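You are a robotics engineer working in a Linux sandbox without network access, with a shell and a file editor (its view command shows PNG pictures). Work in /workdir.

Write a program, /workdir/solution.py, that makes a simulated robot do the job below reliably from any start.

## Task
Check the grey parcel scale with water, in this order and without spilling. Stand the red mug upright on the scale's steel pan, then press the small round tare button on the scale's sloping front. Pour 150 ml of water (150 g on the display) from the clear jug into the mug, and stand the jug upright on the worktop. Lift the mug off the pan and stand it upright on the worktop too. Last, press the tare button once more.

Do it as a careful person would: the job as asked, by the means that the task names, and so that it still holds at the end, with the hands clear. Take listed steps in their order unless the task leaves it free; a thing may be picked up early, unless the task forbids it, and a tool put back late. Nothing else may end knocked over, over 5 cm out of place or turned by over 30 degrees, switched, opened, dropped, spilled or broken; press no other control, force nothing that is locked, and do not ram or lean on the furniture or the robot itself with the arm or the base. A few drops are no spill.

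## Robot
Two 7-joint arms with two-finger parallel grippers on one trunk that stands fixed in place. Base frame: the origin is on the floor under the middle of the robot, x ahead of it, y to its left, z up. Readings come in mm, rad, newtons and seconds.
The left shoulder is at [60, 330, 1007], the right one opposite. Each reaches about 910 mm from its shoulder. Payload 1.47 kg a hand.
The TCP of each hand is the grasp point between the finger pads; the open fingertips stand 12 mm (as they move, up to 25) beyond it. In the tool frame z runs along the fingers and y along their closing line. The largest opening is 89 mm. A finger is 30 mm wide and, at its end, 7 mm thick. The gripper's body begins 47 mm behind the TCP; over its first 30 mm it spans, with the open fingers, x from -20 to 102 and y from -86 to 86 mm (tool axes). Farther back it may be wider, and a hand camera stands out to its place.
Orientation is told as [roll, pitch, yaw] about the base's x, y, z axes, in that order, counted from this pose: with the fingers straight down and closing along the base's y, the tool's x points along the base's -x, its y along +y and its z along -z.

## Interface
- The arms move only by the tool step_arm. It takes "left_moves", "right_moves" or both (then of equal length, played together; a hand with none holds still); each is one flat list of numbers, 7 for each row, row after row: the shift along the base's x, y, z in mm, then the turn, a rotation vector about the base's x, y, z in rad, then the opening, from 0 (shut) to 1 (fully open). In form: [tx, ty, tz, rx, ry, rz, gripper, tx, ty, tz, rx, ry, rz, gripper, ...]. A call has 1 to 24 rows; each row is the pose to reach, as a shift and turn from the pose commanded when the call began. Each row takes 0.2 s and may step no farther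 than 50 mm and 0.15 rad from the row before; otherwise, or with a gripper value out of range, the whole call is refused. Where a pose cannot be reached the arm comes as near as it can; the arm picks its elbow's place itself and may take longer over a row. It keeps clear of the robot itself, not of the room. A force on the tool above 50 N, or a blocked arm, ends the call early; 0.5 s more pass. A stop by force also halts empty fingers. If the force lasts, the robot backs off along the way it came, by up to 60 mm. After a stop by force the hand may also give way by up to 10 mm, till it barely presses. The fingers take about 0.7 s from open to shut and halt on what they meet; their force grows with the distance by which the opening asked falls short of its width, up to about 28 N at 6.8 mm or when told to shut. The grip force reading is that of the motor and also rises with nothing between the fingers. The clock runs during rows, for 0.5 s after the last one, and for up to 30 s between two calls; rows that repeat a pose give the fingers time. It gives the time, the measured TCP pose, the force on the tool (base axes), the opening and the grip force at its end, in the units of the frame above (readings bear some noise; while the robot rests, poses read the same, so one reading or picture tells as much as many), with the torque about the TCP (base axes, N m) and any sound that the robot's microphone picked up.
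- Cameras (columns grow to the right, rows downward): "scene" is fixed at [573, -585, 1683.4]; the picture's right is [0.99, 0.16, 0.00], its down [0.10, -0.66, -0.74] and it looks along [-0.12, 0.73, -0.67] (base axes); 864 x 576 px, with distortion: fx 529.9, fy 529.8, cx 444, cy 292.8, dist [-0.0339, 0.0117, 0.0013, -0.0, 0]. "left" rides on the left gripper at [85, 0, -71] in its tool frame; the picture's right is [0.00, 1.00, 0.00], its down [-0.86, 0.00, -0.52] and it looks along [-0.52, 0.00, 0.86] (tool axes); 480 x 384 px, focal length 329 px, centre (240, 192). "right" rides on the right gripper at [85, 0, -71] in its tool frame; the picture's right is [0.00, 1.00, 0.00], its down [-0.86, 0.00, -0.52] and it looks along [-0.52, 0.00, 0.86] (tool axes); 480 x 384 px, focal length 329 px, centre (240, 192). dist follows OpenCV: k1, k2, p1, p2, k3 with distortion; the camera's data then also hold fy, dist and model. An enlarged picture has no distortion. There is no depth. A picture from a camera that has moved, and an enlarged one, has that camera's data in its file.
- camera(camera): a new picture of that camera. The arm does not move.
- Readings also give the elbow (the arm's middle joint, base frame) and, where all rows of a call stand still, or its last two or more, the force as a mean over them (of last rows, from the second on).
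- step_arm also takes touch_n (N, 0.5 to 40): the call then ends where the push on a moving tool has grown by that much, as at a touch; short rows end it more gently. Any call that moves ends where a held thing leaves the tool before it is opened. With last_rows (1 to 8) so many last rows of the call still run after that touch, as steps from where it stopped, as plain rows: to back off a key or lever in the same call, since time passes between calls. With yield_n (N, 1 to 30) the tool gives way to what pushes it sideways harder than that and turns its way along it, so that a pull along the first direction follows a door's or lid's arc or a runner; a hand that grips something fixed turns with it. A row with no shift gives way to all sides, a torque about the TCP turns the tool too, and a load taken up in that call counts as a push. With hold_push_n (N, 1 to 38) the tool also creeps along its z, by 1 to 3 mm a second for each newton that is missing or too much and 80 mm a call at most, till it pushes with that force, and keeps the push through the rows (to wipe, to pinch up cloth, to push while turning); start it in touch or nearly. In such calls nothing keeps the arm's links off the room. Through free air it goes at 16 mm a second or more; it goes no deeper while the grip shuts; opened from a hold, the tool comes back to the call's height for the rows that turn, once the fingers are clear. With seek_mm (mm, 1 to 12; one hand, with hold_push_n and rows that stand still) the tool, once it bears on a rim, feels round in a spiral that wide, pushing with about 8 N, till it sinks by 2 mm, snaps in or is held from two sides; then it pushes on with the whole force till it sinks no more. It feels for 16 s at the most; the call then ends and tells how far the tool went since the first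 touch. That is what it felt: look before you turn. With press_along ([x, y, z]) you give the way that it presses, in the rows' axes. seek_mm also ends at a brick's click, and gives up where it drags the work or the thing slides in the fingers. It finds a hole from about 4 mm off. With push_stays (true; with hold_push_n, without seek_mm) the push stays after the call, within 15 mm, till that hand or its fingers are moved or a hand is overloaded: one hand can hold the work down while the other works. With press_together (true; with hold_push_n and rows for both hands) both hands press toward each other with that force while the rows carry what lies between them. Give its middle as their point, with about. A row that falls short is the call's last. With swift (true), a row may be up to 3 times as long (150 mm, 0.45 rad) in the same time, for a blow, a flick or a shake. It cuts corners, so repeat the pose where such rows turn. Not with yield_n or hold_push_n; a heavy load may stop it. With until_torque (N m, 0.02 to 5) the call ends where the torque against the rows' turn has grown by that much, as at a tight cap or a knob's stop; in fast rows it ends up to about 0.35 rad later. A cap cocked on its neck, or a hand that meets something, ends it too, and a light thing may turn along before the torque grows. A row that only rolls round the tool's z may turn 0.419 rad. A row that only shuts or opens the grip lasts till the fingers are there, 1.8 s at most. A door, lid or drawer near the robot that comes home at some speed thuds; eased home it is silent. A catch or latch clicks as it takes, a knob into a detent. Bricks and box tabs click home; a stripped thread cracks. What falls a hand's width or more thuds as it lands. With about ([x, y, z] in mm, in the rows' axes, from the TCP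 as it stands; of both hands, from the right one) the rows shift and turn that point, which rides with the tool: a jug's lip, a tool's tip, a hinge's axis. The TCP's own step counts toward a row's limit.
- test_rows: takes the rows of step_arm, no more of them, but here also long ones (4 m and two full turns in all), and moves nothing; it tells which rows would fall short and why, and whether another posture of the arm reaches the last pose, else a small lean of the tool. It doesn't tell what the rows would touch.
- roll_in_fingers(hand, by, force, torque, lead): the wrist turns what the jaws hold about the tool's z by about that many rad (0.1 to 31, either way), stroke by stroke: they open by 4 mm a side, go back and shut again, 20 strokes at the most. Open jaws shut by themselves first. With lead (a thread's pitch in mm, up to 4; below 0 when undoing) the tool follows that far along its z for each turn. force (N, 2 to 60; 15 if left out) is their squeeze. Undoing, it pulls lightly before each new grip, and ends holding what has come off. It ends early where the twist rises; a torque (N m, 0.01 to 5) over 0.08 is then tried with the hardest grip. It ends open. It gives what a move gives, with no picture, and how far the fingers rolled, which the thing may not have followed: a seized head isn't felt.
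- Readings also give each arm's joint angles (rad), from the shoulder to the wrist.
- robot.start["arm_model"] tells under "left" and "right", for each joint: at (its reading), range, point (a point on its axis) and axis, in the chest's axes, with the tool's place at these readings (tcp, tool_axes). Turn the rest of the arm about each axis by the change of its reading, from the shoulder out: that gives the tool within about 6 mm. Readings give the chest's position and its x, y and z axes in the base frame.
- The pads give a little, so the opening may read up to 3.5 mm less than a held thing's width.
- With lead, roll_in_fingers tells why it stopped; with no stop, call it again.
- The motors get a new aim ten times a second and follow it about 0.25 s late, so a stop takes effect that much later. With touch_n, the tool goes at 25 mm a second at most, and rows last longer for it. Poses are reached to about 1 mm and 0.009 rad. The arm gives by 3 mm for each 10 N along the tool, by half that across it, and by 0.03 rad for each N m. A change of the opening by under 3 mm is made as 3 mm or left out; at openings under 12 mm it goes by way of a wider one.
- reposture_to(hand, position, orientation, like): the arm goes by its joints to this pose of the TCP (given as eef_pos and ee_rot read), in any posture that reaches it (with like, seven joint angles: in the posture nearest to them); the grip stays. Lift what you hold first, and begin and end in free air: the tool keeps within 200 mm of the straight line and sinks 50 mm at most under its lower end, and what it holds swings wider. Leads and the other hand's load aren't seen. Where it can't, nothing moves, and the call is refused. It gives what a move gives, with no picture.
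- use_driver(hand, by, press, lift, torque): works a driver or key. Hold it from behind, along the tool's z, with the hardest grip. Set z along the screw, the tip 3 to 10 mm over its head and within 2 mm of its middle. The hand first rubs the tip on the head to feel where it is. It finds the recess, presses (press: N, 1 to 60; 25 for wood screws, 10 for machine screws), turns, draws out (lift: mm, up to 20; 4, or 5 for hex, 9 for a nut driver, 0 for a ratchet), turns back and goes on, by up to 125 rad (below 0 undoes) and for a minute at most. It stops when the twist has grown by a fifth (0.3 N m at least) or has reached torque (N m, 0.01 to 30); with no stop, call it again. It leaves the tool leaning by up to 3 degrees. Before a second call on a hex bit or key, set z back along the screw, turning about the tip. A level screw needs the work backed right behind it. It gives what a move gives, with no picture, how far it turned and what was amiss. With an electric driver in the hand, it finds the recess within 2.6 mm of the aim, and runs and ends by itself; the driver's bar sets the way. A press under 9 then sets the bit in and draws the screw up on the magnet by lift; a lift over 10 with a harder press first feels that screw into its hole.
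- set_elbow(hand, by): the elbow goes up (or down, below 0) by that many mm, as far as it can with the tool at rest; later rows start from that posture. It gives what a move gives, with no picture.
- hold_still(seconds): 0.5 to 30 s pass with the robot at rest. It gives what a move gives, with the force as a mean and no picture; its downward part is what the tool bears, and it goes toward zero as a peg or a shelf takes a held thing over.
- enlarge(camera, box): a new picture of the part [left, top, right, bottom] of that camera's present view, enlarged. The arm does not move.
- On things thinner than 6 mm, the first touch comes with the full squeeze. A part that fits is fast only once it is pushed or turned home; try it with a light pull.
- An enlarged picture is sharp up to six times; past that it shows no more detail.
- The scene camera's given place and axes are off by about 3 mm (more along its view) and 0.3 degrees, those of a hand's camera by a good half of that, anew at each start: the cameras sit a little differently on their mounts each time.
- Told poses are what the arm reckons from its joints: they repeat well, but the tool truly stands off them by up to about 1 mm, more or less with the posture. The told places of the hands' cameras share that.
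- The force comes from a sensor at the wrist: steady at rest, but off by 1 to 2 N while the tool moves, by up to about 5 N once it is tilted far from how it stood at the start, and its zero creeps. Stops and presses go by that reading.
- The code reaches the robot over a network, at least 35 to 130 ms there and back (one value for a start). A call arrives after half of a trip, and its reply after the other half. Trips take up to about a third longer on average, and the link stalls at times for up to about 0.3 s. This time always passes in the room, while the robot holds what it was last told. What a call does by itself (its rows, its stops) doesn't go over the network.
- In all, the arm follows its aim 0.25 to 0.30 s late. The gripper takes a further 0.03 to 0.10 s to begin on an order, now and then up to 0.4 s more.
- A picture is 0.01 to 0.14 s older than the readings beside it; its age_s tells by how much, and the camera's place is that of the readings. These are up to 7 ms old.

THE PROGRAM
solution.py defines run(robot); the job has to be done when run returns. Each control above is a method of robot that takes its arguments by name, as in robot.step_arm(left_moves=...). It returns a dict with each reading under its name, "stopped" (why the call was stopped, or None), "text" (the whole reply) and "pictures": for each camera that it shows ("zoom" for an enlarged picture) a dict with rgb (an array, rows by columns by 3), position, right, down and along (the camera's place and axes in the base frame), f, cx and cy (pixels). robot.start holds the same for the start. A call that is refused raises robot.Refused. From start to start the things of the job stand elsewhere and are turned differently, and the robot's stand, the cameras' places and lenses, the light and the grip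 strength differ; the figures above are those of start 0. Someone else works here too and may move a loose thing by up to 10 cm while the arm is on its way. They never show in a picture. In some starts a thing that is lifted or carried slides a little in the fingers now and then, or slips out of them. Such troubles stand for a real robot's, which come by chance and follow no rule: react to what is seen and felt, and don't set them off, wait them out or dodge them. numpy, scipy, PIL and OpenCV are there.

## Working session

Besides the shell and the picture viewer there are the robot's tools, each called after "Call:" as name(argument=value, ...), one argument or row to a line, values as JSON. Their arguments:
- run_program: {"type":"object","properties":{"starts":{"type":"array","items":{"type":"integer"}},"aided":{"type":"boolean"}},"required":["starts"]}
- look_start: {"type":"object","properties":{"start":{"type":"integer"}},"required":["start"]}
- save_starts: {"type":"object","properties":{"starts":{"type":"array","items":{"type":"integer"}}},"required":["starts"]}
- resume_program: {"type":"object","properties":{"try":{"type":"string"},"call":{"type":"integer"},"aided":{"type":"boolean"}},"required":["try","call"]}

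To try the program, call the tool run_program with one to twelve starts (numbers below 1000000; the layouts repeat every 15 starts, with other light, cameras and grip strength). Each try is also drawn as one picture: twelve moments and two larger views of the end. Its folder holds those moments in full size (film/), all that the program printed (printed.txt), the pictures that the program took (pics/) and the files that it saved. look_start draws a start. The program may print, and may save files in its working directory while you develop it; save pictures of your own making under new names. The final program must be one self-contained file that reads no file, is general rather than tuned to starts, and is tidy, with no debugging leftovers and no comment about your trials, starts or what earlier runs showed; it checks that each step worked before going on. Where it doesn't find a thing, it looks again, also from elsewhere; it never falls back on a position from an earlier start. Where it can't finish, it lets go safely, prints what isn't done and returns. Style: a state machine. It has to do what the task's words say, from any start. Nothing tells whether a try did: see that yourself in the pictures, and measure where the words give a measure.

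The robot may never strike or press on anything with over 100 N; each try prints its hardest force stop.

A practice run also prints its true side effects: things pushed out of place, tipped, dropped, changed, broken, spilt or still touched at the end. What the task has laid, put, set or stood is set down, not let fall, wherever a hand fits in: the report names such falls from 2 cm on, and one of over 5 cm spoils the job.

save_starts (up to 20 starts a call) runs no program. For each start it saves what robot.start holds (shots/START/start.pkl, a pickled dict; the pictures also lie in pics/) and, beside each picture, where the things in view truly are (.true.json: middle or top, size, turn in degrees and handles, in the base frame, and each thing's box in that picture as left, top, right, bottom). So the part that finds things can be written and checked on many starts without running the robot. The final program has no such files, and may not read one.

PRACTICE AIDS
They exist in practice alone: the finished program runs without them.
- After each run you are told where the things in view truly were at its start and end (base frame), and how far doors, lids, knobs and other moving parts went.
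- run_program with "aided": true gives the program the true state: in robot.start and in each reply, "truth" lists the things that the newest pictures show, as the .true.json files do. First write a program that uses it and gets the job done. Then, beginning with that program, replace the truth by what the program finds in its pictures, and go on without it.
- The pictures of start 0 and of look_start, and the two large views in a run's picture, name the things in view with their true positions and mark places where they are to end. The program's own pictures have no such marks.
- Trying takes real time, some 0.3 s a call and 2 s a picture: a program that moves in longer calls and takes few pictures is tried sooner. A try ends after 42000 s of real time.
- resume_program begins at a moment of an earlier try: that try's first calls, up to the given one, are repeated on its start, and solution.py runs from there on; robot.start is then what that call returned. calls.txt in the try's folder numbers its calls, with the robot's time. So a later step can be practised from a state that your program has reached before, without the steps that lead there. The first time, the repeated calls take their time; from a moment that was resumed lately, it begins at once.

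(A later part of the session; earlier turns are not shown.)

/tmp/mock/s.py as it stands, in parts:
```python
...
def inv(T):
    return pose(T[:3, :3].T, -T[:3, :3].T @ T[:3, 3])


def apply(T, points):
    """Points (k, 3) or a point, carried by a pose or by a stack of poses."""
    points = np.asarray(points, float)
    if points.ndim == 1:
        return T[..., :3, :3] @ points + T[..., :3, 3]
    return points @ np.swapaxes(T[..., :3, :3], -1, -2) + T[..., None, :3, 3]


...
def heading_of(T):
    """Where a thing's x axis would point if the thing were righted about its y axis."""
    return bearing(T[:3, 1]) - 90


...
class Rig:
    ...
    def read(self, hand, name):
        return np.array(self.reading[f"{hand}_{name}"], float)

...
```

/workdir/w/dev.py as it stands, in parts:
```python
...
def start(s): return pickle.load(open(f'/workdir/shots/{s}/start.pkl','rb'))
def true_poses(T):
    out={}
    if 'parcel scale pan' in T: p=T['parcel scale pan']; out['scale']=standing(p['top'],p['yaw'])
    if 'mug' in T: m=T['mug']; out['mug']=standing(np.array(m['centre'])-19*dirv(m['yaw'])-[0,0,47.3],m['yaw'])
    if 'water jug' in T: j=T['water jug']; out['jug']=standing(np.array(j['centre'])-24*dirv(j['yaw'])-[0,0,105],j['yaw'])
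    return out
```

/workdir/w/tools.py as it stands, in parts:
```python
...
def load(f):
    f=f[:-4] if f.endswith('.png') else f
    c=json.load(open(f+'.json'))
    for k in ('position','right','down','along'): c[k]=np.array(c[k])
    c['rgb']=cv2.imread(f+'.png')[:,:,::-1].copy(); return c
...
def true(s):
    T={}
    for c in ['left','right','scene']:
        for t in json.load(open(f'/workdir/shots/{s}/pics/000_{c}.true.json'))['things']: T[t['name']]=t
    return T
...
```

```bash
cd /workdir && cat src/m_job.py
```

```text
# ---------------------------------------------------------------- the job

RIMS = {"mug": circle(MUG_RADIUS, MUG_HEIGHT, 24), "jug": circle(JUG_RADIUS, JUG_HEIGHT, 24)}
TEXT_POINTS = WINDOW + np.array([[x, 0, z] for x in (-50, -17, 17, 50) for z in (-16, 16)])
EMPTY_JUG_GRAMS = 890
WATER_HELD = ((0, 25, 75, 145, 235, 330, 440, 550, 790, 1160), (89, 86, 83, 80, 77, 74, 71, 68, 62, 50))  # ml at tilts
ML_PER_DEGREE = 30
JUG_SAG = 13                        # degrees by which the upright jug sags in the fingers
TOLERANCE = 5


class Job:
    """The steps of the job. Each state does its step, checks it and returns the name of the next state."""

    def __init__(self, robot):
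        self.rig = Rig(robot)
        self.eyes = Eyes(self.rig)
        self.scale = None
        self.worktop = min(self.rig.tool(hand)[2, 3] for hand in HANDS) - 70    # till it is seen, the hands keep high
        self.things = {}                    # poses of the mug and the jug as last seen standing
        self.mug_home = None                # where the mug stood on the worktop
        self.parked = set()
        self.way = None                     # the way that a hand is on
        self.retreat = None                 # how that hand gets clear, while it is close to something
        self.load = None                    # name of what it holds
        self.trail = []                     # the poses through which it has carried that
        self.unladen = 0.0                  # its force reading without the load
        self.water = 0.0                    # ml in the jug, by its weight
        self.held = None                    # the jug's pose in the tool's frame, as last seen
        self.display_camera = None
        self.poured = False

    # ------------------------------------------------ planning and moving

    def room(self, hand, swept=()):
        others = np.vstack([self.rig.balls(other(hand)), *swept]) + [0, 0, 0, 15]
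        return Room(self.scale, self.worktop, self.things, others)

    def ranked(self, hand, ways, room=None):
        return rank_ways(self.rig.arms[hand], hand, room or self.room(hand), ways, self.rig.joints(hand))

    def go_to(self, hand, ways, room=None):
        """Goes to the beginning of the first of the ranked ways that can be reached, and returns that way."""
        arm, room = self.rig.arms[hand], room or self.room(hand)
        for way in ways[:4]:
            def will_do(q, caution=1.0):
                return np.abs(q - way.posture).max() < 0.8 and bool(rank_ways(arm, hand, room, [way], q, True, caution))

            self.parked.discard(hand)
            self.rig.grip(hand, min(way.opening, self.rig.opening[hand]))
            try:
                self.rig.go_to_posture(hand, room, way.posture, will_do)
            except NoWay:
                continue
            if will_do(self.rig.joints(hand), 0.3):
                self.rig.grip(hand, way.opening)
                return way
        raise NoWay(f"no way for the {hand} arm")

    def park(self, hand):
        if hand not in self.parked:
            self.go_to(hand, self.ranked(hand, rest_ways(self.rig.arms[hand])))
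            self.parked.add(hand)

    def hands_by_nearness(self, point):
        return sorted(HANDS, key=lambda hand: np.linalg.norm(self.rig.arms[hand].shoulder - point))

    def begin(self, plan, purpose):
        """Puts one hand at the beginning of the best way that plan(hand) gives, with the other hand out of its way."""
        for hand in self.hands_by_nearness(self.scale[:3, 3]):
            self.park(other(hand))
            try:
                self.way = self.go_to(hand, plan(hand))
            except NoWay:
                continue
            return self.way
        raise Trouble(f"neither arm has a way to {purpose}")

    def draw_back(self):
        self.rig.move(self.way.hand, [self.retreat @ self.rig.aim[self.way.hand]], mm=15)
        self.retreat = None

    # ------------------------------------------------ looking

    def look_from(self, points, toward, distances, skip, cone=40, swept=()):
        """Takes a free hand to where its camera sees the points, and returns the hand."""
        busy = self.way.hand if self.load else None
        for hand in (hand for hand in self.hands_by_nearness(points.mean(0)) if hand != busy):
            if not busy:
                self.park(other(hand))
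            room = self.room(hand, swept)
            try:
                self.go_to(hand, self.ranked(hand, look_ways(room, points, toward, distances, skip, cone), room), room)
            except NoWay:
                continue
            return hand
        return None

    def vantages(self, point):
        """Directions from which to look at a thing: steeply from the robot's side, then from its left and right."""
        back = bearing(-point)
        return [apply(turn(Z, back + swing) @ turn(Y, -height), X) for swing, height in ((0, 62), (70, 55), (-70, 55))]

    def glance(self, name, cameras=CAMERAS, least=0.4):
        """Where the thing stands, by the cameras as they are; None if none of them finds it."""
        guess = self.things[name]
        for view in self.eyes.pictures(apply(guess, RIMS[name]), 210, least, cameras):
            seen = (find_mug if name == "mug" else find_jug)(view, guess, self.scale, self.worktop)
            if seen is not None:
                self.things[name] = seen
                return seen
        return None

    def inspect(self, name):
        """Where the thing stands, by a close look with a hand's camera; further looks come from elsewhere."""
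        rim = apply(self.things[name], RIMS[name][::3] * [1.9, 1.9, 1])
        for toward, distances in zip(self.vantages(rim.mean(0)), ((300, 380), (380, 460), (380, 460))):
            hand = self.look_from(rim, toward, distances, (name,), cone=30)
            if hand and self.glance(name, (hand,)) is not None:
                return self.things[name]
        if self.glance(name) is None:
            raise Trouble(f"the {name} isn't seen standing anywhere")
        return self.things[name]

    def find(self, name):
        seen = self.glance(name)
        return self.inspect(name) if seen is None else seen

    def search(self, finder, what):
        """Searches whole pictures: the scene camera's, then the hands' from several places."""
        found = finder(self.eyes.picture("scene"))
        for hand, (ahead, swing) in itertools.product(HANDS, ((520, 0), (620, 45), (620, -45))):
            if found is not None:
                break
            spot = np.array([[ahead, self.rig.arms[hand].shoulder[1] / 2, self.rig.arms[hand].shoulder[2]]])
            looker = self.look_from(spot, apply(turn(Z, 180 + swing) @ turn(Y, -55), X), (520, 620), ("unseen",))
            found = finder(self.eyes.picture(looker)) if looker else None
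        if found is None:
            raise Trouble(f"the {what} isn't found")
        return found

    def refresh_scale(self):
        for view in self.eyes.pictures(apply(self.scale, PAN_CORNERS), 330, 0.5, ("scene",)):
            seen = find_scale(view, self.scale, self.worktop)
            self.scale = self.scale if seen is None else seen

    def find_display_camera(self, swept=()):
        """A camera that reads the display past the arm's balls in swept, and the reading."""
        text, front = apply(self.scale, TEXT_POINTS), -self.scale[:3, 1]
        for camera in CAMERAS:
            view = self.eyes.outlook(camera)
            view.blinds = np.vstack([view.blinds, *swept])
            steady = not (self.load and camera == self.way.hand)
            if steady and unit(view.eye - text.mean(0)) @ front > 0.35 and view.sees(text, spare=12).all():
                grams = self.eyes.grams(camera, self.scale)
                if grams is not None:
                    return camera, grams
        for swing, rise, cone in ((0, 0.3, 55), (40, 0.6, 40), (-40, 0.6, 40)):
            toward = apply(turn(Z, swing), front) + rise * Z
            hand = self.look_from(text, toward, (450, 600, 750, 900), ("display", "post", "wall"), cone, swept)
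            grams = self.eyes.grams(hand, self.scale) if hand else None
            if grams is not None:
                return hand, grams
        raise Trouble("the display can't be read")

    def mug_is_on_pan(self):
        return bool(np.all(np.abs(apply(inv(self.scale), self.things["mug"][:3, 3])) < [125, 85, 25]))

    # ------------------------------------------------ taking and setting down

    def close_in(self, name, stages):
        """Brings the open fingers round the thing, with a look before each stage and before they shut."""
        way, planned = self.way, self.things[name]
        take = way.take
        for distance in (*stages, None):
            seen = self.glance(name, least=0.25)
            if seen is not None:
                turned = wrap(heading_of(seen) - heading_of(planned)) if name == "jug" else 0
                better = shift(seen[:3, 3] - planned[:3, 3]) @ turn(Z, turned, planned[:3, 3]) @ way.take
                if np.linalg.norm(better[:3, 3] - take[:3, 3]) > (12 if distance else 8) or abs(turned) > 10:
                    raise Trouble(f"the {name} has been moved")
                take = better if distance is not None else take
            if distance is not None:
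                self.retreat = shift(-(STAND_OFF - distance) * take[:3, 2])
                self.rig.move(way.hand, [back_off(take, distance)], mm=8, touch_n=4)
        return take

    def pick_up(self, name, stages, widths, least_weight):
        hand = self.way.hand
        self.unladen = self.rig.borne(hand)
        take = self.close_in(name, stages)
        self.rig.grip(hand, 0)
        if not widths[0] < self.rig.width(hand) < widths[1]:
            raise Trouble(f"the fingers have missed the {name}")
        self.load, self.trail = name, [take]
        del self.things[name]
        self.carry([raised(take, 15), *self.way.legs["lift"].poses[name == "jug":]], mm=10, degrees=2)
        weight = self.rig.borne(hand) - self.unladen
        if weight < least_weight:
            raise Trouble(f"the {name} has not come up with the hand")
        return weight

    def carry(self, poses, **pace):
        self.trail += poses
        self.rig.move(self.way.hand, poses, **pace)
        if not self.holds():
            raise Trouble(f"the {self.load} has slipped out of the fingers")

    def holds(self):
        return self.rig.width(self.way.hand) > (1.0 if self.way.opening < HANDLE_OPENING else 8)

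    def carry_back(self, to):
        """Goes back along the trail, as far as its pose number to."""
        here = self.rig.aim[self.way.hand]
        apart = [np.linalg.norm(d) + 300 * np.linalg.norm(w) for d, w in (step_between(here, T) for T in self.trail)]
        back = self.trail[to:max(int(np.argmin(apart)), to) + 1][::-1]
        self.rig.move(self.way.hand, back, mm=18, degrees=3)
        self.trail = self.trail[:to + 1]

    def lower(self, rest, sag=0):
        """Lowers the load to about the tool pose rest, till the ground bears it; it is tipped back by its sag."""
        hand, height, share = self.way.hand, 40, 1.0

        def tool():
            return raised(rest @ self.way.held @ turn(Y, sag * share, HANDLE_BAR) @ inv(self.way.held), height)

        self.rig.move(hand, [tool()], mm=10, degrees=2)
        weight = max(self.rig.borne(hand) - self.unladen, 2.0)
        for height in (*range(36, 18, -4), *range(18, -25, -2)):
            if self.rig.step(hand, [tool()]):
                break
            share = min(share, (-self.rig.read(hand, "contact_force")[2] - self.unladen) / weight)
            if share < 0.05:
                return
        raise Trouble(f"the {self.load} has found no ground")

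    def set_down_mug(self, put):
        self.lower(put)
        self.release(put)

    def set_down_jug(self):
        self.carry_back(2)
        self.lower(self.trail[0], JUG_SAG)
        self.release(self.trail[0])

    def release(self, rest):
        """Opens the fingers and draws them back: level out of the jug's handle, along the tool from the mug."""
        hand, name = self.way.hand, self.load
        self.things[name], self.load = rest @ self.way.held, None
        self.rig.grip(hand, LOOSE_OPENING if name == "jug" else self.way.opening)
        out = -unit(rest[:3, 2] * [1, 1, name == "mug"])
        self.retreat = shift(-STAND_OFF * rest[:3, 2] - 45 * out)
        clear = shift(45 * out) @ pose(rest[:3, :3], self.rig.aim[hand][:3, 3])
        for _ in range(6):
            free = self.rig.read(hand, "contact_force")
            if not self.rig.follow(hand, [clear], mm=5, touch_n=2.5):
                break
            push = self.rig.read(hand, "contact_force") - free
            aside = shift(3 * unit(push - out * (push @ out) - 0.3 * Z))
            self.rig.step(hand, [aside @ self.rig.aim[hand]])
            clear = aside @ clear
        self.draw_back()

    def let_go(self):
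        """After a trouble: stands what is held where it was taken from, and gets the hand clear."""
        if self.load and self.holds():
            try:
                if self.load == "jug":
                    self.set_down_jug()
                else:
                    self.carry_back(2)
                    self.set_down_mug(self.trail[0])
            except Trouble as trouble:
                print(f"while setting the {self.load} down: {trouble}")
        if self.load:
            self.release(self.trail[0])
        if self.retreat is not None:
            self.rig.grip(self.way.hand, self.way.opening)
            self.draw_back()

    # ------------------------------------------------ the states

    def survey(self):
        for hand in HANDS:
            self.park(hand)
        mug = self.things["mug"] = self.search(lambda view: find_mug(view, None, None, None), "mug")
        self.scale = self.search(lambda view: find_scale(view, None, mug[2, 3]), "scale")
        self.worktop = self.scale[2, 3] - PAN_HEIGHT
        jug_space = apply(self.scale, [0, -330, JUG_HEIGHT - PAN_HEIGHT])
        jug = find_jug(self.eyes.picture("scene", jug_space, 300), None, self.scale, self.worktop)
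        self.things["jug"] = standing(jug_space - JUG_HEIGHT * Z, 0) if jug is None else jug
        from_afar = self.glance("mug", ("scene",))
        mug = self.inspect("mug")
        if from_afar is not None and np.linalg.norm(from_afar[:3, 3] - mug[:3, 3]) < 18:
            self.eyes.scene_error += from_afar[:3, 3] - mug[:3, 3]
        self.worktop, self.mug_home = mug[2, 3], mug[:3, 3]
        self.refresh_scale()
        self.inspect("jug")
        return "take_mug"

    def mug_spots(self):
        """Places for the mug's foot, with their ground and cost: on the pan, or after the pouring on the worktop."""
        if not self.poured:
            return [(apply(self.scale, [r, b, 0]), "scale", cost) for r, b, cost in ((0, -40, 0), (60, -50, 0.6))]
        home = apply(inv(self.scale), self.mug_home)
        places = ((home[:2], 0), ((home[0], -320), 0.3), ((home[0] - 60, -300), 0.6), ((150, -310), 0.8))
        return [(apply(self.scale, [*place, -PAN_HEIGHT]), "worktop", cost) for place, cost in places]

    def take_mug(self):
        mug = self.find("mug")
        if self.mug_is_on_pan() != self.poured:
            return "tare"
        if not self.poured:
            self.mug_home = mug[:3, 3]

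        def plan(hand):
            arm, room = self.rig.arms[hand], self.room(hand)
            holds = self.ranked(hand, mug_taking(arm, room), room)
            for some in (holds[:12], holds[12:30], holds[30:70]):
                ways = self.ranked(hand, [w for hold in some for w in mug_carrying(arm, room, hold, self.mug_spots())])
                if ways:
                    return ways
            return []

        way = self.begin(plan, "carry the mug")
        self.pick_up("mug", (50, 0), (70, 85) if way.opening == FULL_OPENING else (1, 14), 1.5)
        return "stand_mug"

    def stand_mug(self):
        self.carry(self.way.legs["carry"].poses, mm=20, degrees=4)
        self.set_down_mug(self.way.put)
        self.find("mug")
        if self.mug_is_on_pan() == self.poured:
            raise Trouble("the mug doesn't stand where it should")
        return "tare"

    def tare(self):
        self.refresh_scale()
        way = self.begin(lambda hand: self.ranked(hand, press_ways(self.scale)), "press the button")
        button, normal, press = apply(self.scale, BUTTON), self.scale[:3, :3] @ SLOPE, way.press
        for view in self.eyes.pictures(button[None], 45, 1):
            seen = find_button(view, self.scale)
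            if seen is not None:
                press = shift(seen - button) @ press
                break
        self.retreat = shift(self.rig.aim[way.hand][:3, 3] - way.press[:3, 3])
        self.rig.move(way.hand, [shift(15 * normal) @ press], mm=18, touch_n=8)
        for force in (6, 8, 10, 12):
            stopped = self.rig.follow(way.hand, [shift(-20 * normal) @ press], mm=2, touch_n=force)
            if not stopped or "click" in self.rig.reading["text"]:
                break
        self.draw_back()
        grams = self.find_display_camera()[1]
        if grams != 0:
            raise Trouble(f"the display shows {grams} g after the press")
        return "clear" if self.poured else "take_jug"

    def take_jug(self):
        self.find("mug")
        if not self.mug_is_on_pan():
            return "take_mug"
        self.inspect("jug")
        self.begin(lambda hand: self.ranked(hand, pour_ways(self.rig.arms[hand], self.room(hand))), "pour")
        weight = self.pick_up("jug", (55, 0), (11, 28), 6)
        self.water = weight / 9.81e-3 - EMPTY_JUG_GRAMS
        return "aim"

    def see_held_jug(self):
        """Finds how the jug sits in the fingers, with the free hand's camera if the others don't show it."""
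        hand = self.way.hand
        tool = self.rig.tool(hand)
        rim = apply(tool @ self.held, RIMS["jug"])
        for toward in (None, *self.vantages(rim.mean(0))):
            if toward is not None and not self.look_from(rim[::3], toward, (400, 520, 650), ("mug",), 50,
                                                         [carry_balls(tool @ self.held, JUG_BALLS[:24])]):
                continue
            views = list(self.eyes.pictures(rim, 110, 0.5, ("scene", other(hand))))
            jug = fit_held_jug(views, tool @ self.way.held, tool @ self.held)
            if jug is not None:
                self.held = inv(tool) @ jug
                return
        raise Trouble("the jug's spout isn't seen")

    def pouring_tool(self, tilt, spare=0):
        return pouring_jug(self.things["mug"], self.way.heading, tilt, spare) @ inv(self.held)

    def brimming_tilt(self):
        return float(np.interp(self.water, *WATER_HELD))

    def aim(self):
        hand = self.way.hand
        self.carry(self.way.legs["carry"].poses, mm=18, degrees=3)
        self.held = self.way.held @ turn(Y, -6, HANDLE_BAR)
        self.glance("mug")
        if not self.mug_is_on_pan():
            raise Trouble("the mug has left the pan")
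        self.carry([self.pouring_tool(tilt, 25) for tilt in (46, 52)], mm=10, degrees=2)
        self.see_held_jug()
        poses = [self.pouring_tool(tilt, 10) for tilt in (55, 60)] + [self.pouring_tool(t) for t in (70, 80, 90)]
        tools, links = self.rig.arms[hand].balls(self.rig.arms[hand].track(poses, self.rig.joints(hand)))
        self.display_camera, _ = self.find_display_camera([*links, *carry_balls(tools @ self.held, JUG_BALLS)])
        self.carry([self.pouring_tool(min(61, self.brimming_tilt() - 12), 8)], mm=10, degrees=2)
        self.see_held_jug()
        return "pour"

    def grams(self):
        for _ in range(4):
            grams = self.eyes.grams(self.display_camera, self.scale)
            if grams is not None:
                return grams
        raise Trouble("the display can't be read")

    def tilt_to(self, tilt, degrees=3.0):
        now = lean_of(self.rig.aim[self.way.hand] @ self.held)
        tilts = np.linspace(now, tilt, int(abs(tilt - now) / degrees) + 2)[1:]
        if self.rig.step(self.way.hand, [self.pouring_tool(t) for t in tilts]):
            raise Trouble("the arm can't tilt the jug")

    def pour(self):
        tilt = self.brimming_tilt() - 3
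        try:
            for _ in range(4):
                grams = self.grams()
                if grams >= TARGET_GRAMS - TOLERANCE:
                    break
                tilt = self.let_run(tilt, grams) - 2
                self.tilt_to(tilt - 12, 4)
                self.rig.wait(0.5)
        finally:
            self.tilt_to(55)
        grams = self.grams()
        if grams < TARGET_GRAMS - 2 * TOLERANCE:
            raise Trouble(f"only {grams} g are in the mug")
        self.poured = True
        print(f"{grams} g poured")
        return "stand_jug"

    def let_run(self, tilt, grams):
        """Tilts on until the water that is on its way makes up the rest, ever more slowly. Returns the last tilt."""
        self.tilt_to(tilt)
        first, readings = grams, [(self.rig.reading["time"] - 1, grams)]
        for _ in range(60):
            readings.append((self.rig.reading["time"], self.grams()))
            (then, before), (now, grams) = readings[-3:][0], readings[-1]
            flow = (grams - before) / (now - then)
            if grams + flow * 0.9 >= TARGET_GRAMS - 2:
                break
            if tilt > min(self.brimming_tilt() + 12 + (grams - first) / 20, POUR_END + 5):
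                raise Trouble("the water doesn't reach the mug")
            wanted = np.clip((TARGET_GRAMS - grams) / 2.8, 6, 25)
            tilt += np.clip(0.8 * flow / ML_PER_DEGREE + 0.06 * (wanted - flow), -1.5, 1.2)
            self.tilt_to(tilt)
        return tilt

    def stand_jug(self):
        self.set_down_jug()
        self.find("jug")
        return "take_mug"

    def clear(self):
        for hand in HANDS:
            self.park(hand)
        self.find("jug")
        self.find("mug")
        return "take_mug" if self.mug_is_on_pan() else "done"


# For each state: what is left undone if it fails for good, and the state that tries it again.
STATES = {
    "survey": ("finding the mug, the jug and the scale", "survey"),
    "take_mug": ("taking the mug", "take_mug"),
    "stand_mug": ("standing the mug in its place", "take_mug"),
    "tare": ("pressing the tare button", "tare"),
    "take_jug": ("taking the jug", "take_jug"),
    "aim": ("bringing the jug over the mug", "take_jug"),
    "pour": ("pouring 150 g", "take_jug"),
    "stand_jug": ("standing the jug on the worktop", "take_mug"),
    "clear": ("the last look at the mug and the jug", "clear"),
}
MOST_STEPS, MOST_TROUBLES = 60, 5


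def run(robot):
    job, state, troubles = Job(robot), "survey", collections.Counter()
    for _ in range(MOST_STEPS):
        try:
            state = getattr(job, state)()
        except Trouble as trouble:
            print(f"{STATES[state][0]}: {trouble}")
            troubles[state] += 1
            try:
                job.let_go()
            except Trouble as further:
                print(f"getting the hand clear: {further}")
            if troubles[state] >= MOST_TROUBLES:
                break
            state = STATES[state][1]
        if state == "done":
            print("The scale is checked.")
            return
    print(f"Not done: {STATES[state][0]}, and the steps after it.")
```

```bash
cd /workdir && cat w/build.sh w/cfg.py w/shadow.py w/guard.py w/data.py w/t_fj.py w/vs.py w/mockall.sh w/ed.py w/resume_head.py
```

```text
#!/bin/bash
# development build: sources + extras + real-time watchdog
cd /workdir; cat src/[a-z]_*.py "$@" w/guard.py > solution.py; python3 -m py_compile solution.py && wc -l solution.py
grep -n "^\s*while " solution.py && echo "!!! WHILE LOOP !!!"
exit 0

REAL_LIMIT=3300; DRY=False; WATCH_POUR=True
USE_TRUTH={'find_mug','find_jug','find_scale','find_button','fit_held_jug'}


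# ================= development only: logging, saved views, truth in place of the finders
import pickle, time as _time, traceback
from scipy.optimize import least_squares
np.set_printoptions(precision=1,suppress=True,linewidth=220)
TRUTH={}; FRESH={}; COUNT=[0]; JOB=[None]; T0=_time.time()
def dirv(deg): a=np.radians(deg); return np.array([np.cos(a),np.sin(a),0])
class Spy:
    def __init__(s,robot): s.r=robot; s.start=robot.start; s.Refused=robot.Refused; s.note(robot.start); s.t=0
    def note(s,r):
        FRESH.clear()
        for t in r.get('truth',[]): TRUTH[t['name']]=t; FRESH[t['name']]=t
    def __getattr__(s,n):
        def call(**k):
            try: r=getattr(s.r,n)(**k)
            except s.Refused as e: log('REFUSED',n,e); raise
            if n in('camera','enlarge'): s.note(r)
            if r.get('stopped'): log('  stop:',re.sub('the force on the tool changed.*','touch',r['stopped'])[:90])
            for l in r['text'].split('\n'):
                if l.startswith('heard'): log('  ',l)
            if n=='reposture_to':
                d=np.abs(np.subtract(r[k['hand']+'_joint angles'],k['like'])).max(); log('  reposture',k['hand'],'off by %.2f'%d)
            return r
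        return call
def log(*a): print('[%6.1f|%4.0f]'%(JOB[0].rig.reading['time'] if JOB[0] else 0,_time.time()-T0),*a,flush=True)
def true_scale():
    if 'parcel scale pan' in TRUTH: p=TRUTH['parcel scale pan']; return standing(p['top'],p['yaw'])
def true_thing(name,src=None):
    t=(TRUTH if src is None else src).get({'mug':'mug','jug':'water jug'}[name])
    if t is None: return None
    return standing(np.array(t['centre'])-{'mug':19,'jug':24}[name]*dirv(t['yaw'])-[0,0,{'mug':47.3,'jug':105}[name]],t['yaw'])
def true_held(guess):
    j=TRUTH['water jug']
    def res(x):
        T=pose(rotation(x[:3])@guess[:3,:3],guess[:3,3]+x[3:])
        return np.r_[apply(T,[24,0,105])-j['centre'],apply(T,[104.5,0,134])-j['handles'][0],lean_of(T)-j['tilt'],wrap(bearing(T[:3,0])-j['yaw'])*np.cos(np.radians(j['tilt']))]
    x=least_squares(res,np.zeros(6)+1e-3).x; return pose(rotation(x[:3])@guess[:3,:3],guess[:3,3]+x[3:])
def pack(v):
    d=dict(v.__dict__); d['layers']={}; d['rgb']=cv2.imencode('.png',v.rgb)[1]; return d
def shadow(name,truth):
    real=globals().get(name)
    def f(view,*args):
        views=view if isinstance(view,list) else [view]
        try: t=truth(view,*args) if TRUTH else None
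        except Exception: t=None
        COUNT[0]+=1
        pickle.dump(dict(name=name,views=[pack(v) for v in views],args=args,truth=t,fresh=dict(FRESH),scene_error=JOB[0].eyes.scene_error.copy()),open(f'v{COUNT[0]:03d}_{name}.pkl','wb'))
        c=_time.process_time(); got=t if name in USE_TRUTH else real(view,*args); c=_time.process_time()-c
        msg='None' if got is None else str(got if np.ndim(got)<2 else got[:3,3])+(' %.0f'%heading_of(got) if np.ndim(got)==2 else '')
        if got is not None and t is not None and name not in USE_TRUTH:
            P={'fit_held_jug':LIP}.get(name,np.zeros(3))
            msg+=' ERR '+(str(got-t) if np.ndim(got)<2 else str(apply(got,P)-apply(t,P))+' %.1f deg'%np.degrees(np.linalg.norm(step_between(got,t)[1])))
        if name=='fit_held_jug' and got is not None:
            D=inv(args[0])@got; msg+=f' tilt {lean_of(got):.1f} in hand {np.degrees(cv2.Rodrigues(D[:3,:3])[0].ravel())} bar {apply(D,HANDLE_BAR)-HANDLE_BAR}'
        log(f'  v{COUNT[0]}',name,[v.camera for v in views],msg,'%.1fs'%c)
        return got
    globals()[name]=f
shadow('find_mug',lambda v,*a:true_thing('mug'))
shadow('find_jug',lambda v,*a:true_thing('jug'))
shadow('find_scale',lambda v,*a:true_scale())
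shadow('find_button',lambda v,S:np.array(TRUTH['parcel scale tare button']['handles'][0]))
shadow('fit_held_jug',lambda vs,nom,g:true_held(g) if vs else None)
_read=read_display
def read_display(view,scale):
    g=_read(view,scale); COUNT[0]+=1
    pickle.dump(dict(name='read_display',views=[pack(view)],args=(scale,),truth=g),open(f'v{COUNT[0]:03d}_read_display.pkl','wb'))
    j=JOB[0]; extra=''
    if j.load=='jug' and j.held is not None: extra='tilt %.2f  Fz %.1f'%(lean_of(j.rig.tool(j.way.hand)@j.held),j.rig.read(j.way.hand,'contact_force')[2])
    log(f'  v{COUNT[0]} display',view.camera,g,extra); return g
def traced(name,after=None):
    inner=getattr(Job,name)
    def f(self,*a,**k):
        JOB[0]=self; c=_time.process_time()
        if name in STATES: log('==',name)
        r=inner(self,*a,**k)
        if after: log('  ',name,after(self,r,a),'cpu %.0f'%(_time.process_time()-c))
        return r
    setattr(Job,name,f)
for _n in STATES: traced(_n)
traced('begin',lambda j,w,a:f"{w.hand} cost {w.cost:.1f} open {w.opening} pitch {90-lean_of(j.rig.aim[w.hand]@turn(X,180)):.0f} heading {getattr(w,'heading',0):.0f} q {j.rig.joints(w.hand)}")
traced('pick_up',lambda j,r,a:f"weight {r:.1f} width {j.rig.width(j.way.hand)}")
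traced('look_from',lambda j,r,a:r)
traced('lower',lambda j,r,a:f"{j.rig.aim[j.way.hand][2,3]-a[0][2,3]:.1f} over rest, F {j.rig.read(j.way.hand,'contact_force')}")
_release=Job.release
def _rel(self,p): log('   release F',self.rig.read(self.way.hand,'contact_force'),'unladen %.1f'%self.unladen,'dz %.1f'%(self.rig.aim[self.way.hand][2,3]-self.trail[0][2,3])); _release(self,p)
Job.release=_rel
if DRY:
    def _dry(self):
        log('== dry pour; water %.0f'%self.water); self.tilt_to(55); self.poured=True; return 'stand_jug'
    Job.pour=_dry
elif WATCH_POUR:
    _tilt=Job.tilt_to; N=[0]
    def _t(self,tilt,degrees=3.0):
        _tilt(self,tilt,degrees); N[0]+=1
        if N[0]%4==0 and tilt>66:
            tool=self.rig.tool(self.way.hand); lip=apply(tool@self.held,LIP)
            v=self.eyes.picture('scene',lip,90); cv2.imwrite(f'pour_{N[0]:02d}.png',v.rgb[:,:,::-1])
            if 'water jug' in FRESH:
                J=true_held(tool@self.held); log('   true tilt %.1f'%lean_of(J),'lip off (jug heading axes)',apply(turn(Z,-self.way.heading),apply(J,LIP)-apply(self.things['mug'],MUG_HEIGHT*Z)),'water %.0f'%self.water)
    Job.tilt_to=_t
_job_run=run
def run(robot): return _job_run(Spy(robot))


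import faulthandler as _fh, signal as _sg, sys as _sys
_inner_run = run
def run(robot):
    limit = globals().get('REAL_LIMIT', 1200)
    try: _fh.dump_traceback_later(limit + 60, exit=True, file=_sys.__stderr__)
    except Exception as e: print('no faulthandler', e)
    def ring(*a): raise SystemExit('WATCHDOG')
    try: _sg.signal(_sg.SIGALRM, ring); _sg.alarm(limit)
    except Exception as e: print('no alarm', e)
    try: return _inner_run(robot)
    finally:
        try: _sg.alarm(0); _fh.cancel_dump_traceback_later()
        except Exception: pass
exec(open('/workdir/w/dev.py').read())
np.set_printoptions(precision=1,suppress=True,linewidth=220)
def unpack(d):
    v=View.__new__(View); v.__dict__.update(d); v.rgb=cv2.imdecode(d['rgb'],1); v.layers={}; return v
def sample(f):
    d=pickle.load(open(f,'rb')); d['views']=[unpack(v) for v in d['views']]; d['tag']=f.split('/')[-2].replace('_start','s')+'/'+f.split('/')[-1][1:4]; return d
def files(name,runs='0[1-9]*'): return sorted(glob.glob(f'/workdir/runs/{runs}/v???_{name}.pkl'))
def draw(v,P,col=(0,255,0),im=None,k=1):
    im=cv2.resize(v.rgb[:,:,::-1],None,fx=k,fy=k,interpolation=cv2.INTER_CUBIC) if im is None else im
    for u in v.project(np.reshape(P,(-1,3))):
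        if np.all(np.abs(u)<5000): cv2.circle(im,tuple(int(round(a)) for a in (u*k-.5)*16),14,col,-1,cv2.LINE_AA,4)
    return im
def fit(im,h=256):
    return cv2.resize(im,(int(im.shape[1]*h/im.shape[0]),h),interpolation=cv2.INTER_AREA)
def label(im,t): cv2.putText(im,t,(3,12),0,.42,(0,0,0),3); cv2.putText(im,t,(3,12),0,.42,(0,255,255)); return im
exec(open('/workdir/w/data.py').read())
rng=np.random.default_rng(1); out=[]
for f in files('find_jug'):
    d=sample(f); v=d['views'][0]; T=d['truth']; fr=d['fresh'].get('water jug')
    if fr is None or fr.get('tilt',0)>3: continue
    g=standing(T[:3,3]+[*rng.uniform(-70,70,2),rng.uniform(-3,3)],rng.uniform(0,360))
    t=time.time(); r=find_jug(v,g); t=time.time()-t
    if r is None: print(d['tag'],v.camera,'None'); continue
    sp=agreement([v],jug_spout,r.pose,r.pose[None],2.5)
    e=r.pose[:3,3]-T[:3,3]; out.append((v.camera=='scene',*e,wrap(heading_of(r.pose)-heading_of(T))))
    if np.linalg.norm(e)>(12 if v.camera=='scene' else 5) or abs(out[-1][-1])>3 or r.score<.6 or sp[0][0]<.6: print(d['tag'],v.camera,e,'%.1f'%out[-1][-1],'score %.2f share %.2f spout %.2f %.2f  %.2fs'%(r.score,r.share,sp[0][0],sp[1],t))
out=np.array(out)
for k in (0,1): o=out[out[:,0]==k][:,1:]; print(len(o),'median',np.median(o,0),'abs 90%',np.percentile(np.abs(o),90,0))
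# show saved finder views: vs.py out cols scale files...
import sys,pickle,cv2,numpy as np
sys.path.insert(0,'/workdir/w'); from mont import mont
ims=[]
for f in sys.argv[4:]:
    d=pickle.load(open(f,'rb'))
    for v in d['views']:
        im=cv2.imdecode(v['rgb'],1)[:,:,::-1].copy(); im=cv2.resize(im,(int(im.shape[1]*384/im.shape[0]),384),interpolation=cv2.INTER_AREA)
        cv2.putText(im,f.split('/')[-2][4:]+' '+f.split('/')[-1][:-4]+' '+v['camera'],(3,14),0,.45,(0,255,255)); ims.append(im)
mont(ims,sys.argv[1],int(sys.argv[2]),float(sys.argv[3]))
#!/bin/bash
cd /tmp/mock; cp /workdir/solution.py s.py
for s in ${@:-$(seq 0 14)}; do echo $s; done | OMP_NUM_THREADS=1 xargs -P2 -I{} sh -c 'timeout 200 python3 /workdir/w/mock.py {} s.py > m{}.txt 2>&1'
for s in ${@:-$(seq 0 14)}; do echo "$s: rep $(grep -c reposture m$s.txt) look $(grep look_from m$s.txt | sed 's/.*look_from \(.\).*/\1/' | tr -d '\n') | $(grep begin m$s.txt | head -5| sed 's/.*begin \(.\)[a-z]* cost \([0-9.]*\) open \([0-9]*\) pitch \([-0-9]*\).*/\1\2o\3p\4/' | tr '\n' ' ') | $(grep -v '^\[' m$s.txt | sed 's/The scale is checked./OK/;s/mock ended after//' | uniq | tail -5 | cut -c1-110 | tr '\n' ';')"; done
def sub(f,a,b):
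    f='/workdir/'+f; s=open(f).read(); assert s.count(a)==1,(f,a[:60],s.count(a)); open(f,'w').write(s.replace(a,b))
def between(f,a,b,new):
    f='/workdir/'+f; s=open(f).read(); assert s.count(a)==1,(f,a,s.count(a)); i=s.index(a); j=s.index(b,i+1) if b else len(s); open(f,'w').write(s[:i]+new+s[j:])


def resumed(robot,s):
    st=pickle.load(open(f'/workdir/shots/{s}/start.pkl','rb'))
    robot.start['pictures']=st['pictures']; robot.start.setdefault('arm_model',st['arm_model'])
    return Spy(robot)
```

```bash
cd /workdir && cat w/dev.py w/mont.py | head -60; ls shots/0 shots/0/pics; python3 -c "
import json;d=json.load(open('shots/0/pics/000_scene.true.json'))
for t in (d if isinstance(d,list) else d['things']): print(t)" | cut -c1-330
```

```text
import sys,glob,json,pickle,time
sys.path.insert(0,'/workdir/w')
from mont import mont
import tools
from tools import load,true,dirv,rect
src=''.join(open(f).read() for f in sorted(glob.glob('/workdir/src/[a-z]_*.py')))
exec(compile(src,'SRC','exec'))
def start(s): return pickle.load(open(f'/workdir/shots/{s}/start.pkl','rb'))
def true_poses(T):
    out={}
    if 'parcel scale pan' in T: p=T['parcel scale pan']; out['scale']=standing(p['top'],p['yaw'])
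    if 'mug' in T: m=T['mug']; out['mug']=standing(np.array(m['centre'])-19*dirv(m['yaw'])-[0,0,47.3],m['yaw'])
    if 'water jug' in T: j=T['water jug']; out['jug']=standing(np.array(j['centre'])-24*dirv(j['yaw'])-[0,0,105],j['yaw'])
    return out
import sys,cv2,numpy as np
def mont(files,out,cols=2,scale=1.0):
    ims=[cv2.imread(f) if isinstance(f,str) else f for f in files]
    h=max(i.shape[0] for i in ims);w=max(i.shape[1] for i in ims)
    rows=(len(ims)+cols-1)//cols
    M=np.zeros((rows*h,cols*w,3),np.uint8)
    for k,i in enumerate(ims):
        M[(k//cols)*h:(k//cols)*h+i.shape[0],(k%cols)*w:(k%cols)*w+i.shape[1]]=i
    if scale!=1: M=cv2.resize(M,None,fx=scale,fy=scale,interpolation=cv2.INTER_AREA if scale<1 else cv2.INTER_CUBIC)
    cv2.imwrite(out,M)
if __name__=='__main__':
    mont(sys.argv[4:],sys.argv[1],int(sys.argv[2]),float(sys.argv[3]))
shots/0:
pics
start.pkl

shots/0/pics:
000_left.json
000_left.png
000_left.true.json
000_right.json
000_right.png
000_right.true.json
000_scene.json
000_scene.png
000_scene.true.json
{'name': 'mug', 'centre': [538.0, 36.0, 957.0], 'size': [116.0, 78.0, 95.0], 'yaw': -92.0, 'tilt': 0, 'foot_top_z': [910.0, 1005.0], 'handles': [[537.0, -18.0, 965.0]], 'box': [462, 316, 509, 384]}
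{'name': 'parcel scale pan', 'top': [626.0, 414.0, 1015.0], 'size': [296.0, 220.0], 'yaw': -45.0}
{'name': 'parcel scale tare button', 'centre': [553.0, 255.0, 974.0], 'handles': [[552.0, 255.0, 976.0]], 'moves': 'slides', 'axis': [0.36, 0.36, -0.86], 'now': -0.0, 'shut_open': [0.0, 2.0], 'box': [498, 267, 506, 276]}
{'name': 'water jug', 'centre': [367.0, 162.0, 1015.0], 'size': [175.0, 119.0, 210.0], 'yaw': 165.0, 'tilt': 0, 'foot_top_z': [910.0, 1120.0], 'handles': [[289.0, 182.0, 1044.0]], 'box': [367, 219, 445, 339]}
{'name': 'short worktop', 'top': [679.0, 155.0, 910.0], 'size': [560.0, 480.0], 'yaw': 45.0, 'box': [340, 256, 774, 567]}
{'name': 'parcel scale', 'centre': [612.0, 399.0, 1120.0], 'size': [320.0, 360.0, 420.0], 'yaw': -45.0, 'tilt': 0, 'foot_top_z': [910.0, 1330.0], 'box': [438, 42, 657, 321]}
```

```bash
cd /workdir && python3 - <<'E'
import cv2,numpy as np,pickle
ims=[]
for s in range(15):
    st=pickle.load(open(f'shots/{s}/start.pkl','rb')); im=st['pictures']['scene']['rgb'][:,:,::-1].copy()
    im=cv2.resize(im,(540,360),interpolation=cv2.INTER_AREA); cv2.putText(im,str(s),(4,20),0,.7,(0,255,255),2); ims.append(im)
ims.append(ims[0]*0)
cv2.imwrite('w/a.png',np.vstack([np.hstack(ims[i:i+4]) for i in range(0,16,4)]))
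E
```

```text
(no output)
```

View /workdir/w/a.png

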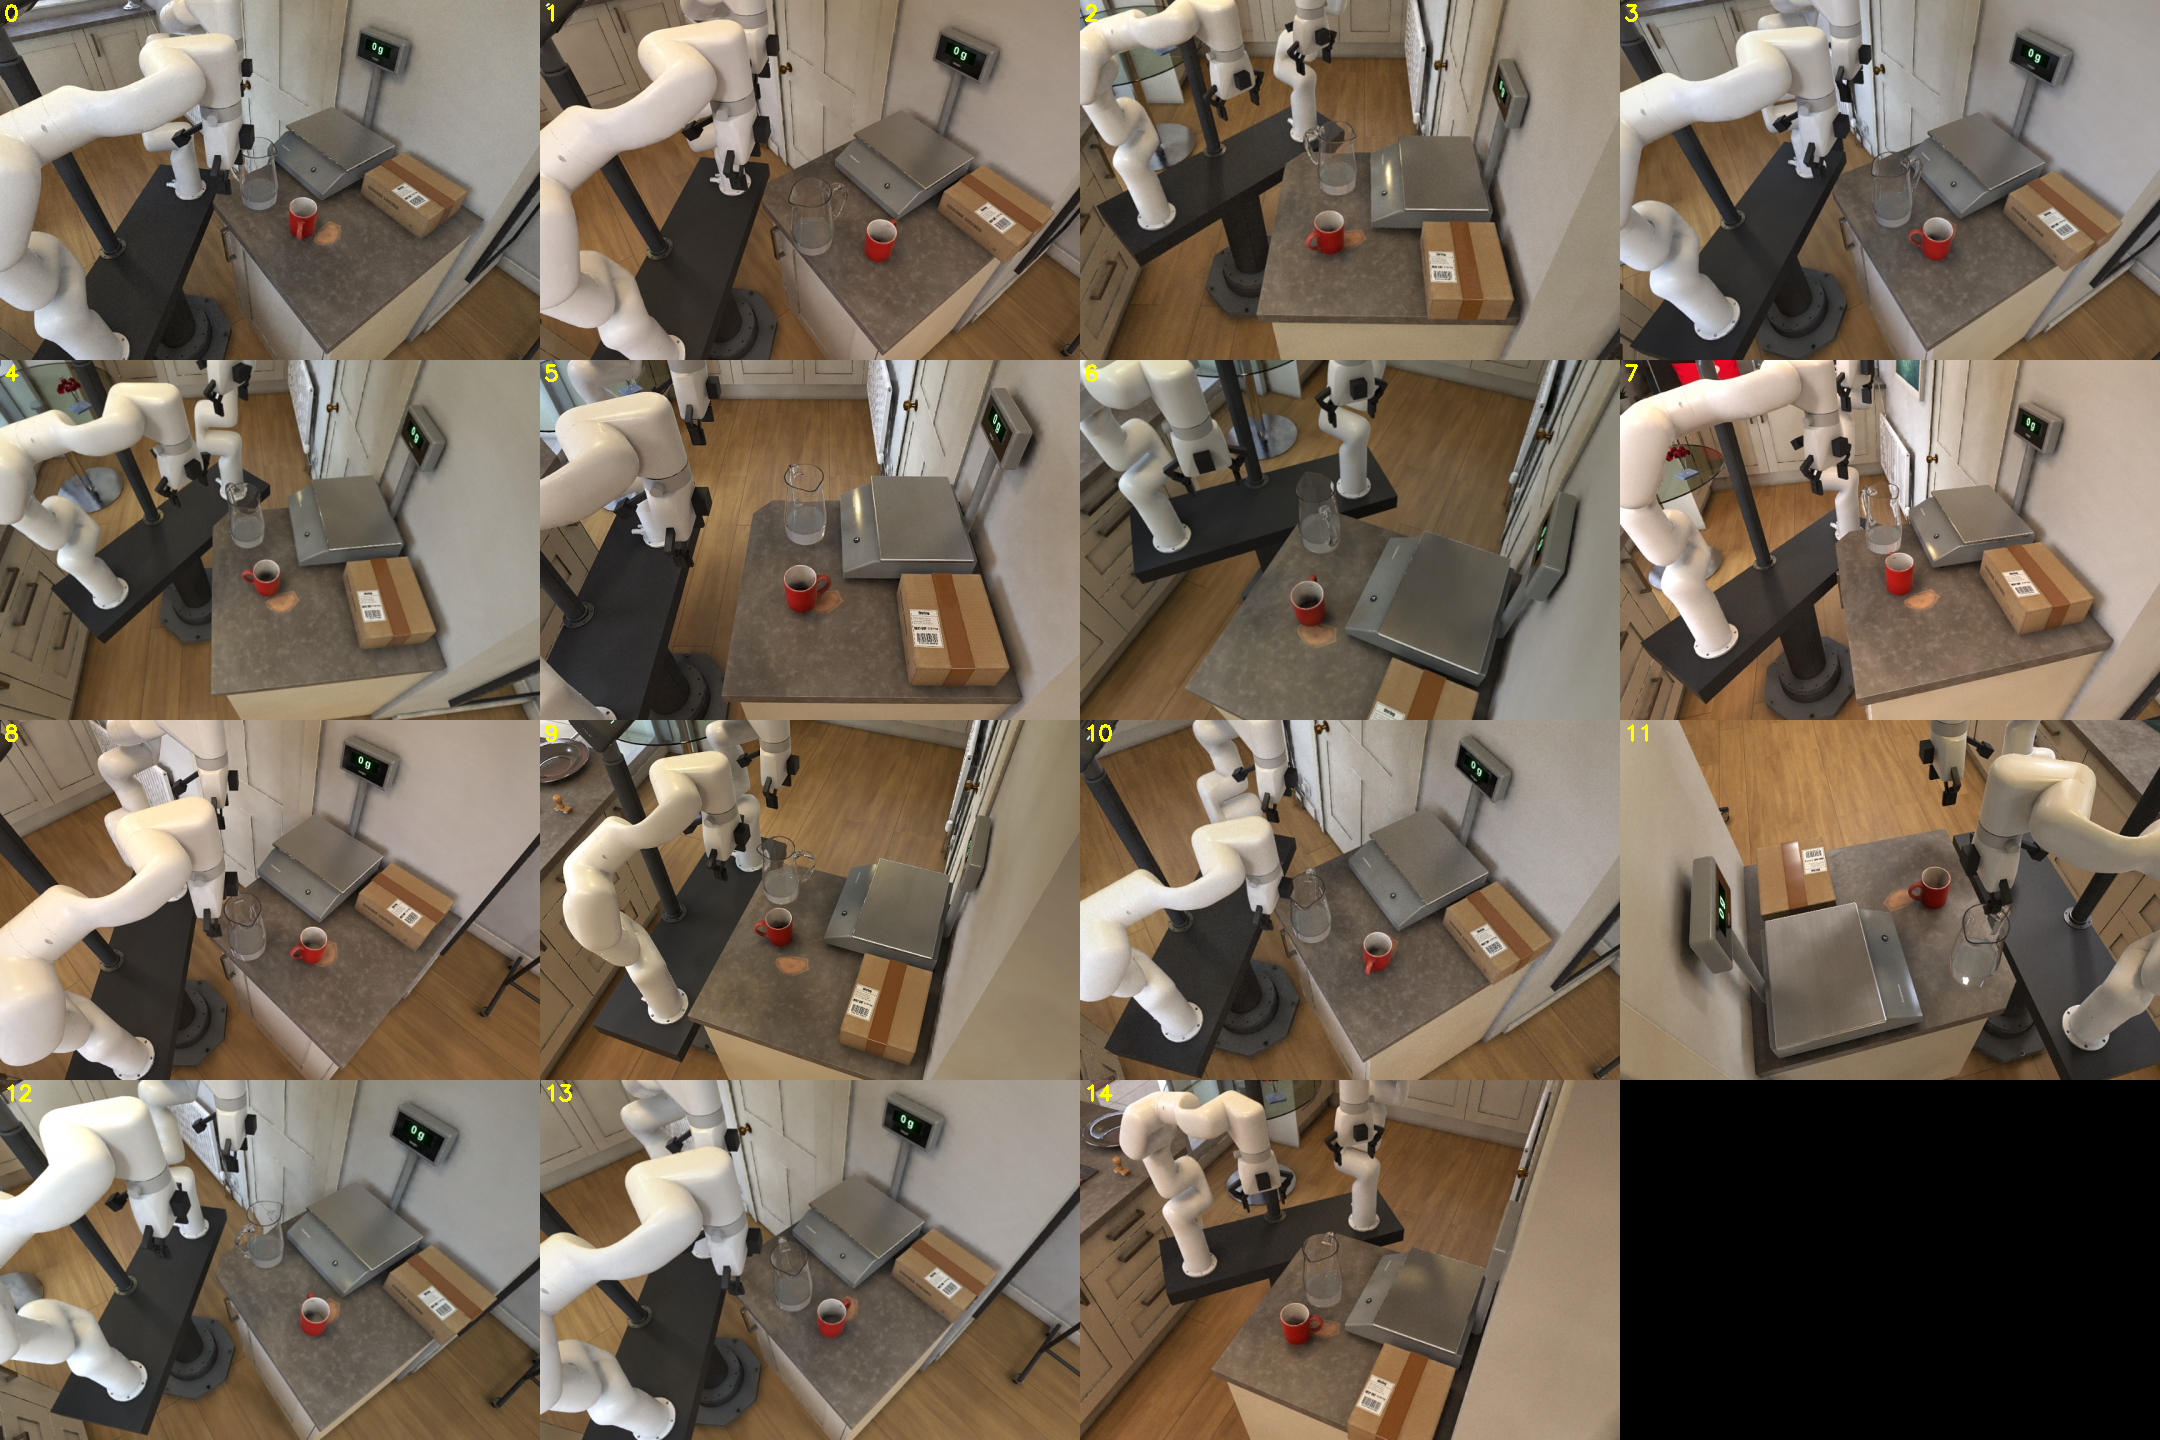

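```bash
cd /workdir && cat > /tmp/p.py <<'E'
exec(open('/workdir/w/data.py').read())
for s in range(15):
    T=true(s) if False else None
    d=json.load(open(f'shots/{s}/pics/000_scene.true.json')); d=d if isinstance(d,list) else d['things']
    P=true_poses({t['name']:t for t in d}); S=P['scale']
    print(s,'scale',S[:3,3],'%.0f'%heading_of(S),'mug',(inv(S)@P['mug'])[:3,3],'%.0f'%heading_of(inv(S)@P['mug']),'jug',(inv(S)@P['jug'])[:3,3] if 'jug' in P else None,'cam',apply(inv(S),np.array(start(s)['pictures']['scene']['position'])), 'robot',apply(inv(S),np.zeros(3))[:2])
E
timeout 100 python3 /tmp/p.py; ls runs/016_start3/v*find_mug* | wc -l; python3 w/vs.py w/a.png 5 0.8 $(ls runs/016_start3/v*find_mug* runs/019_start5/v*find_mug* | head -30)
```

```text
0 scale [ 626.  414. 1015.] -45 mug [ 192.1 -315.6 -105.3] -47 jug [  15.8 -349.3 -105. ] cam [ 668.9 -743.9  668.4] robot [-149.9 -735.4]
1 scale [ 699.  341. 1015.] -45 mug [ 185.7 -313.4 -105.3] -258 jug [  48.5 -437.6 -105. ] cam [ 522.9 -769.3  749.7] robot [-253.1 -735.4]
2 scale [ 750.  290. 1015.] -45 mug [ 197.8 -312.8 -105.3] -50 jug [ -39.3 -304.6 -105. ] cam [1027.  -229.4  930.1] robot [-325.3 -735.4]
3 scale [ 732.  307. 1015.] -45 mug [ 190.5 -316.8 -105.3] -125 jug [  20.7 -357.5 -105. ] cam [ 584.4 -673.7  705.1] robot [-300.5 -734.7]
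4 scale [ 618.  351. 1009.] -45 mug [ 205.2 -307.3  -99.3] -101 jug [   5.4 -356.1  -99. ] cam [ 706.  -332.1  854.4] robot [-188.8 -685.2]
5 scale [ 872.  158. 1015.] -90 mug [ 209.6 -307.4 -105.3] -256 jug [ -24.9 -302.6 -105. ] cam [ 778.6 -259.2  757.9] robot [ 158. -872.]
6 scale [ 718.  322. 1015.] -45 mug [ 131.3 -304.2 -105.3] -163 jug [ -93.2 -387.5 -105. ] cam [546.3  16.4 865.3] robot [-280.  -735.4]
7 scale [ 589.  380. 1015.] -45 mug [ 191.2 -314.9 -105.3] -170 jug [ -10.6 -320.4 -105. ] cam [ 877.4 -484.9  597.3] robot [-147.8 -685.2]
8 scale [ 675.  293. 1015.] -45 mug [ 199.2 -295.3 -105.3] -109 jug [  39.8 -417.4 -105. ] cam [ 467.3 -714.7  832.5] robot [-270.1 -684.5]
9 scale [ 685.   91. 1015.] -90 mug [ 161.4 -333.1 -105.3] -63 jug [  -1.  -393.3 -105. ] cam [ 893.    33.  1124.7] robot [  91. -685.]
10 scale [ 684.  285. 1015.] -45 mug [ 188.9 -300.7 -105.3] -54 jug [  -0.4 -411.2 -105. ] cam [ 702.8 -666.9 1146.5] robot [-282.1 -685.2]
11 scale [ 715.  108. 1015.] -90 mug [ 188.  -336.  -105.3] 90 jug [ -43.7 -361.6 -105. ] cam [-451.4  -57.7  830.7] robot [ 108. -715.]
12 scale [ 730.  239. 1015.] -45 mug [ 164.2 -326.5 -105.3] -206 jug [-125.7 -301.3 -105. ] cam [ 434.3 -639.9  788.6] robot [-347.2 -685.2]
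13 scale [ 677.  292. 1015.] -45 mug [ 187.4 -336.5 -105.3] 90 jug [  37.5 -352.  -105. ] cam [ 470.2 -649.4  806.2] robot [-272.2 -685.2]
14 scale [ 694.  275. 1015.] -45 mug [ 205.8 -321.  -105.3] -248 jug [  45.1 -316.1 -105. ] cam [ 853.3  153.3 1024.4] robot [-296.3 -685.2]
16
```

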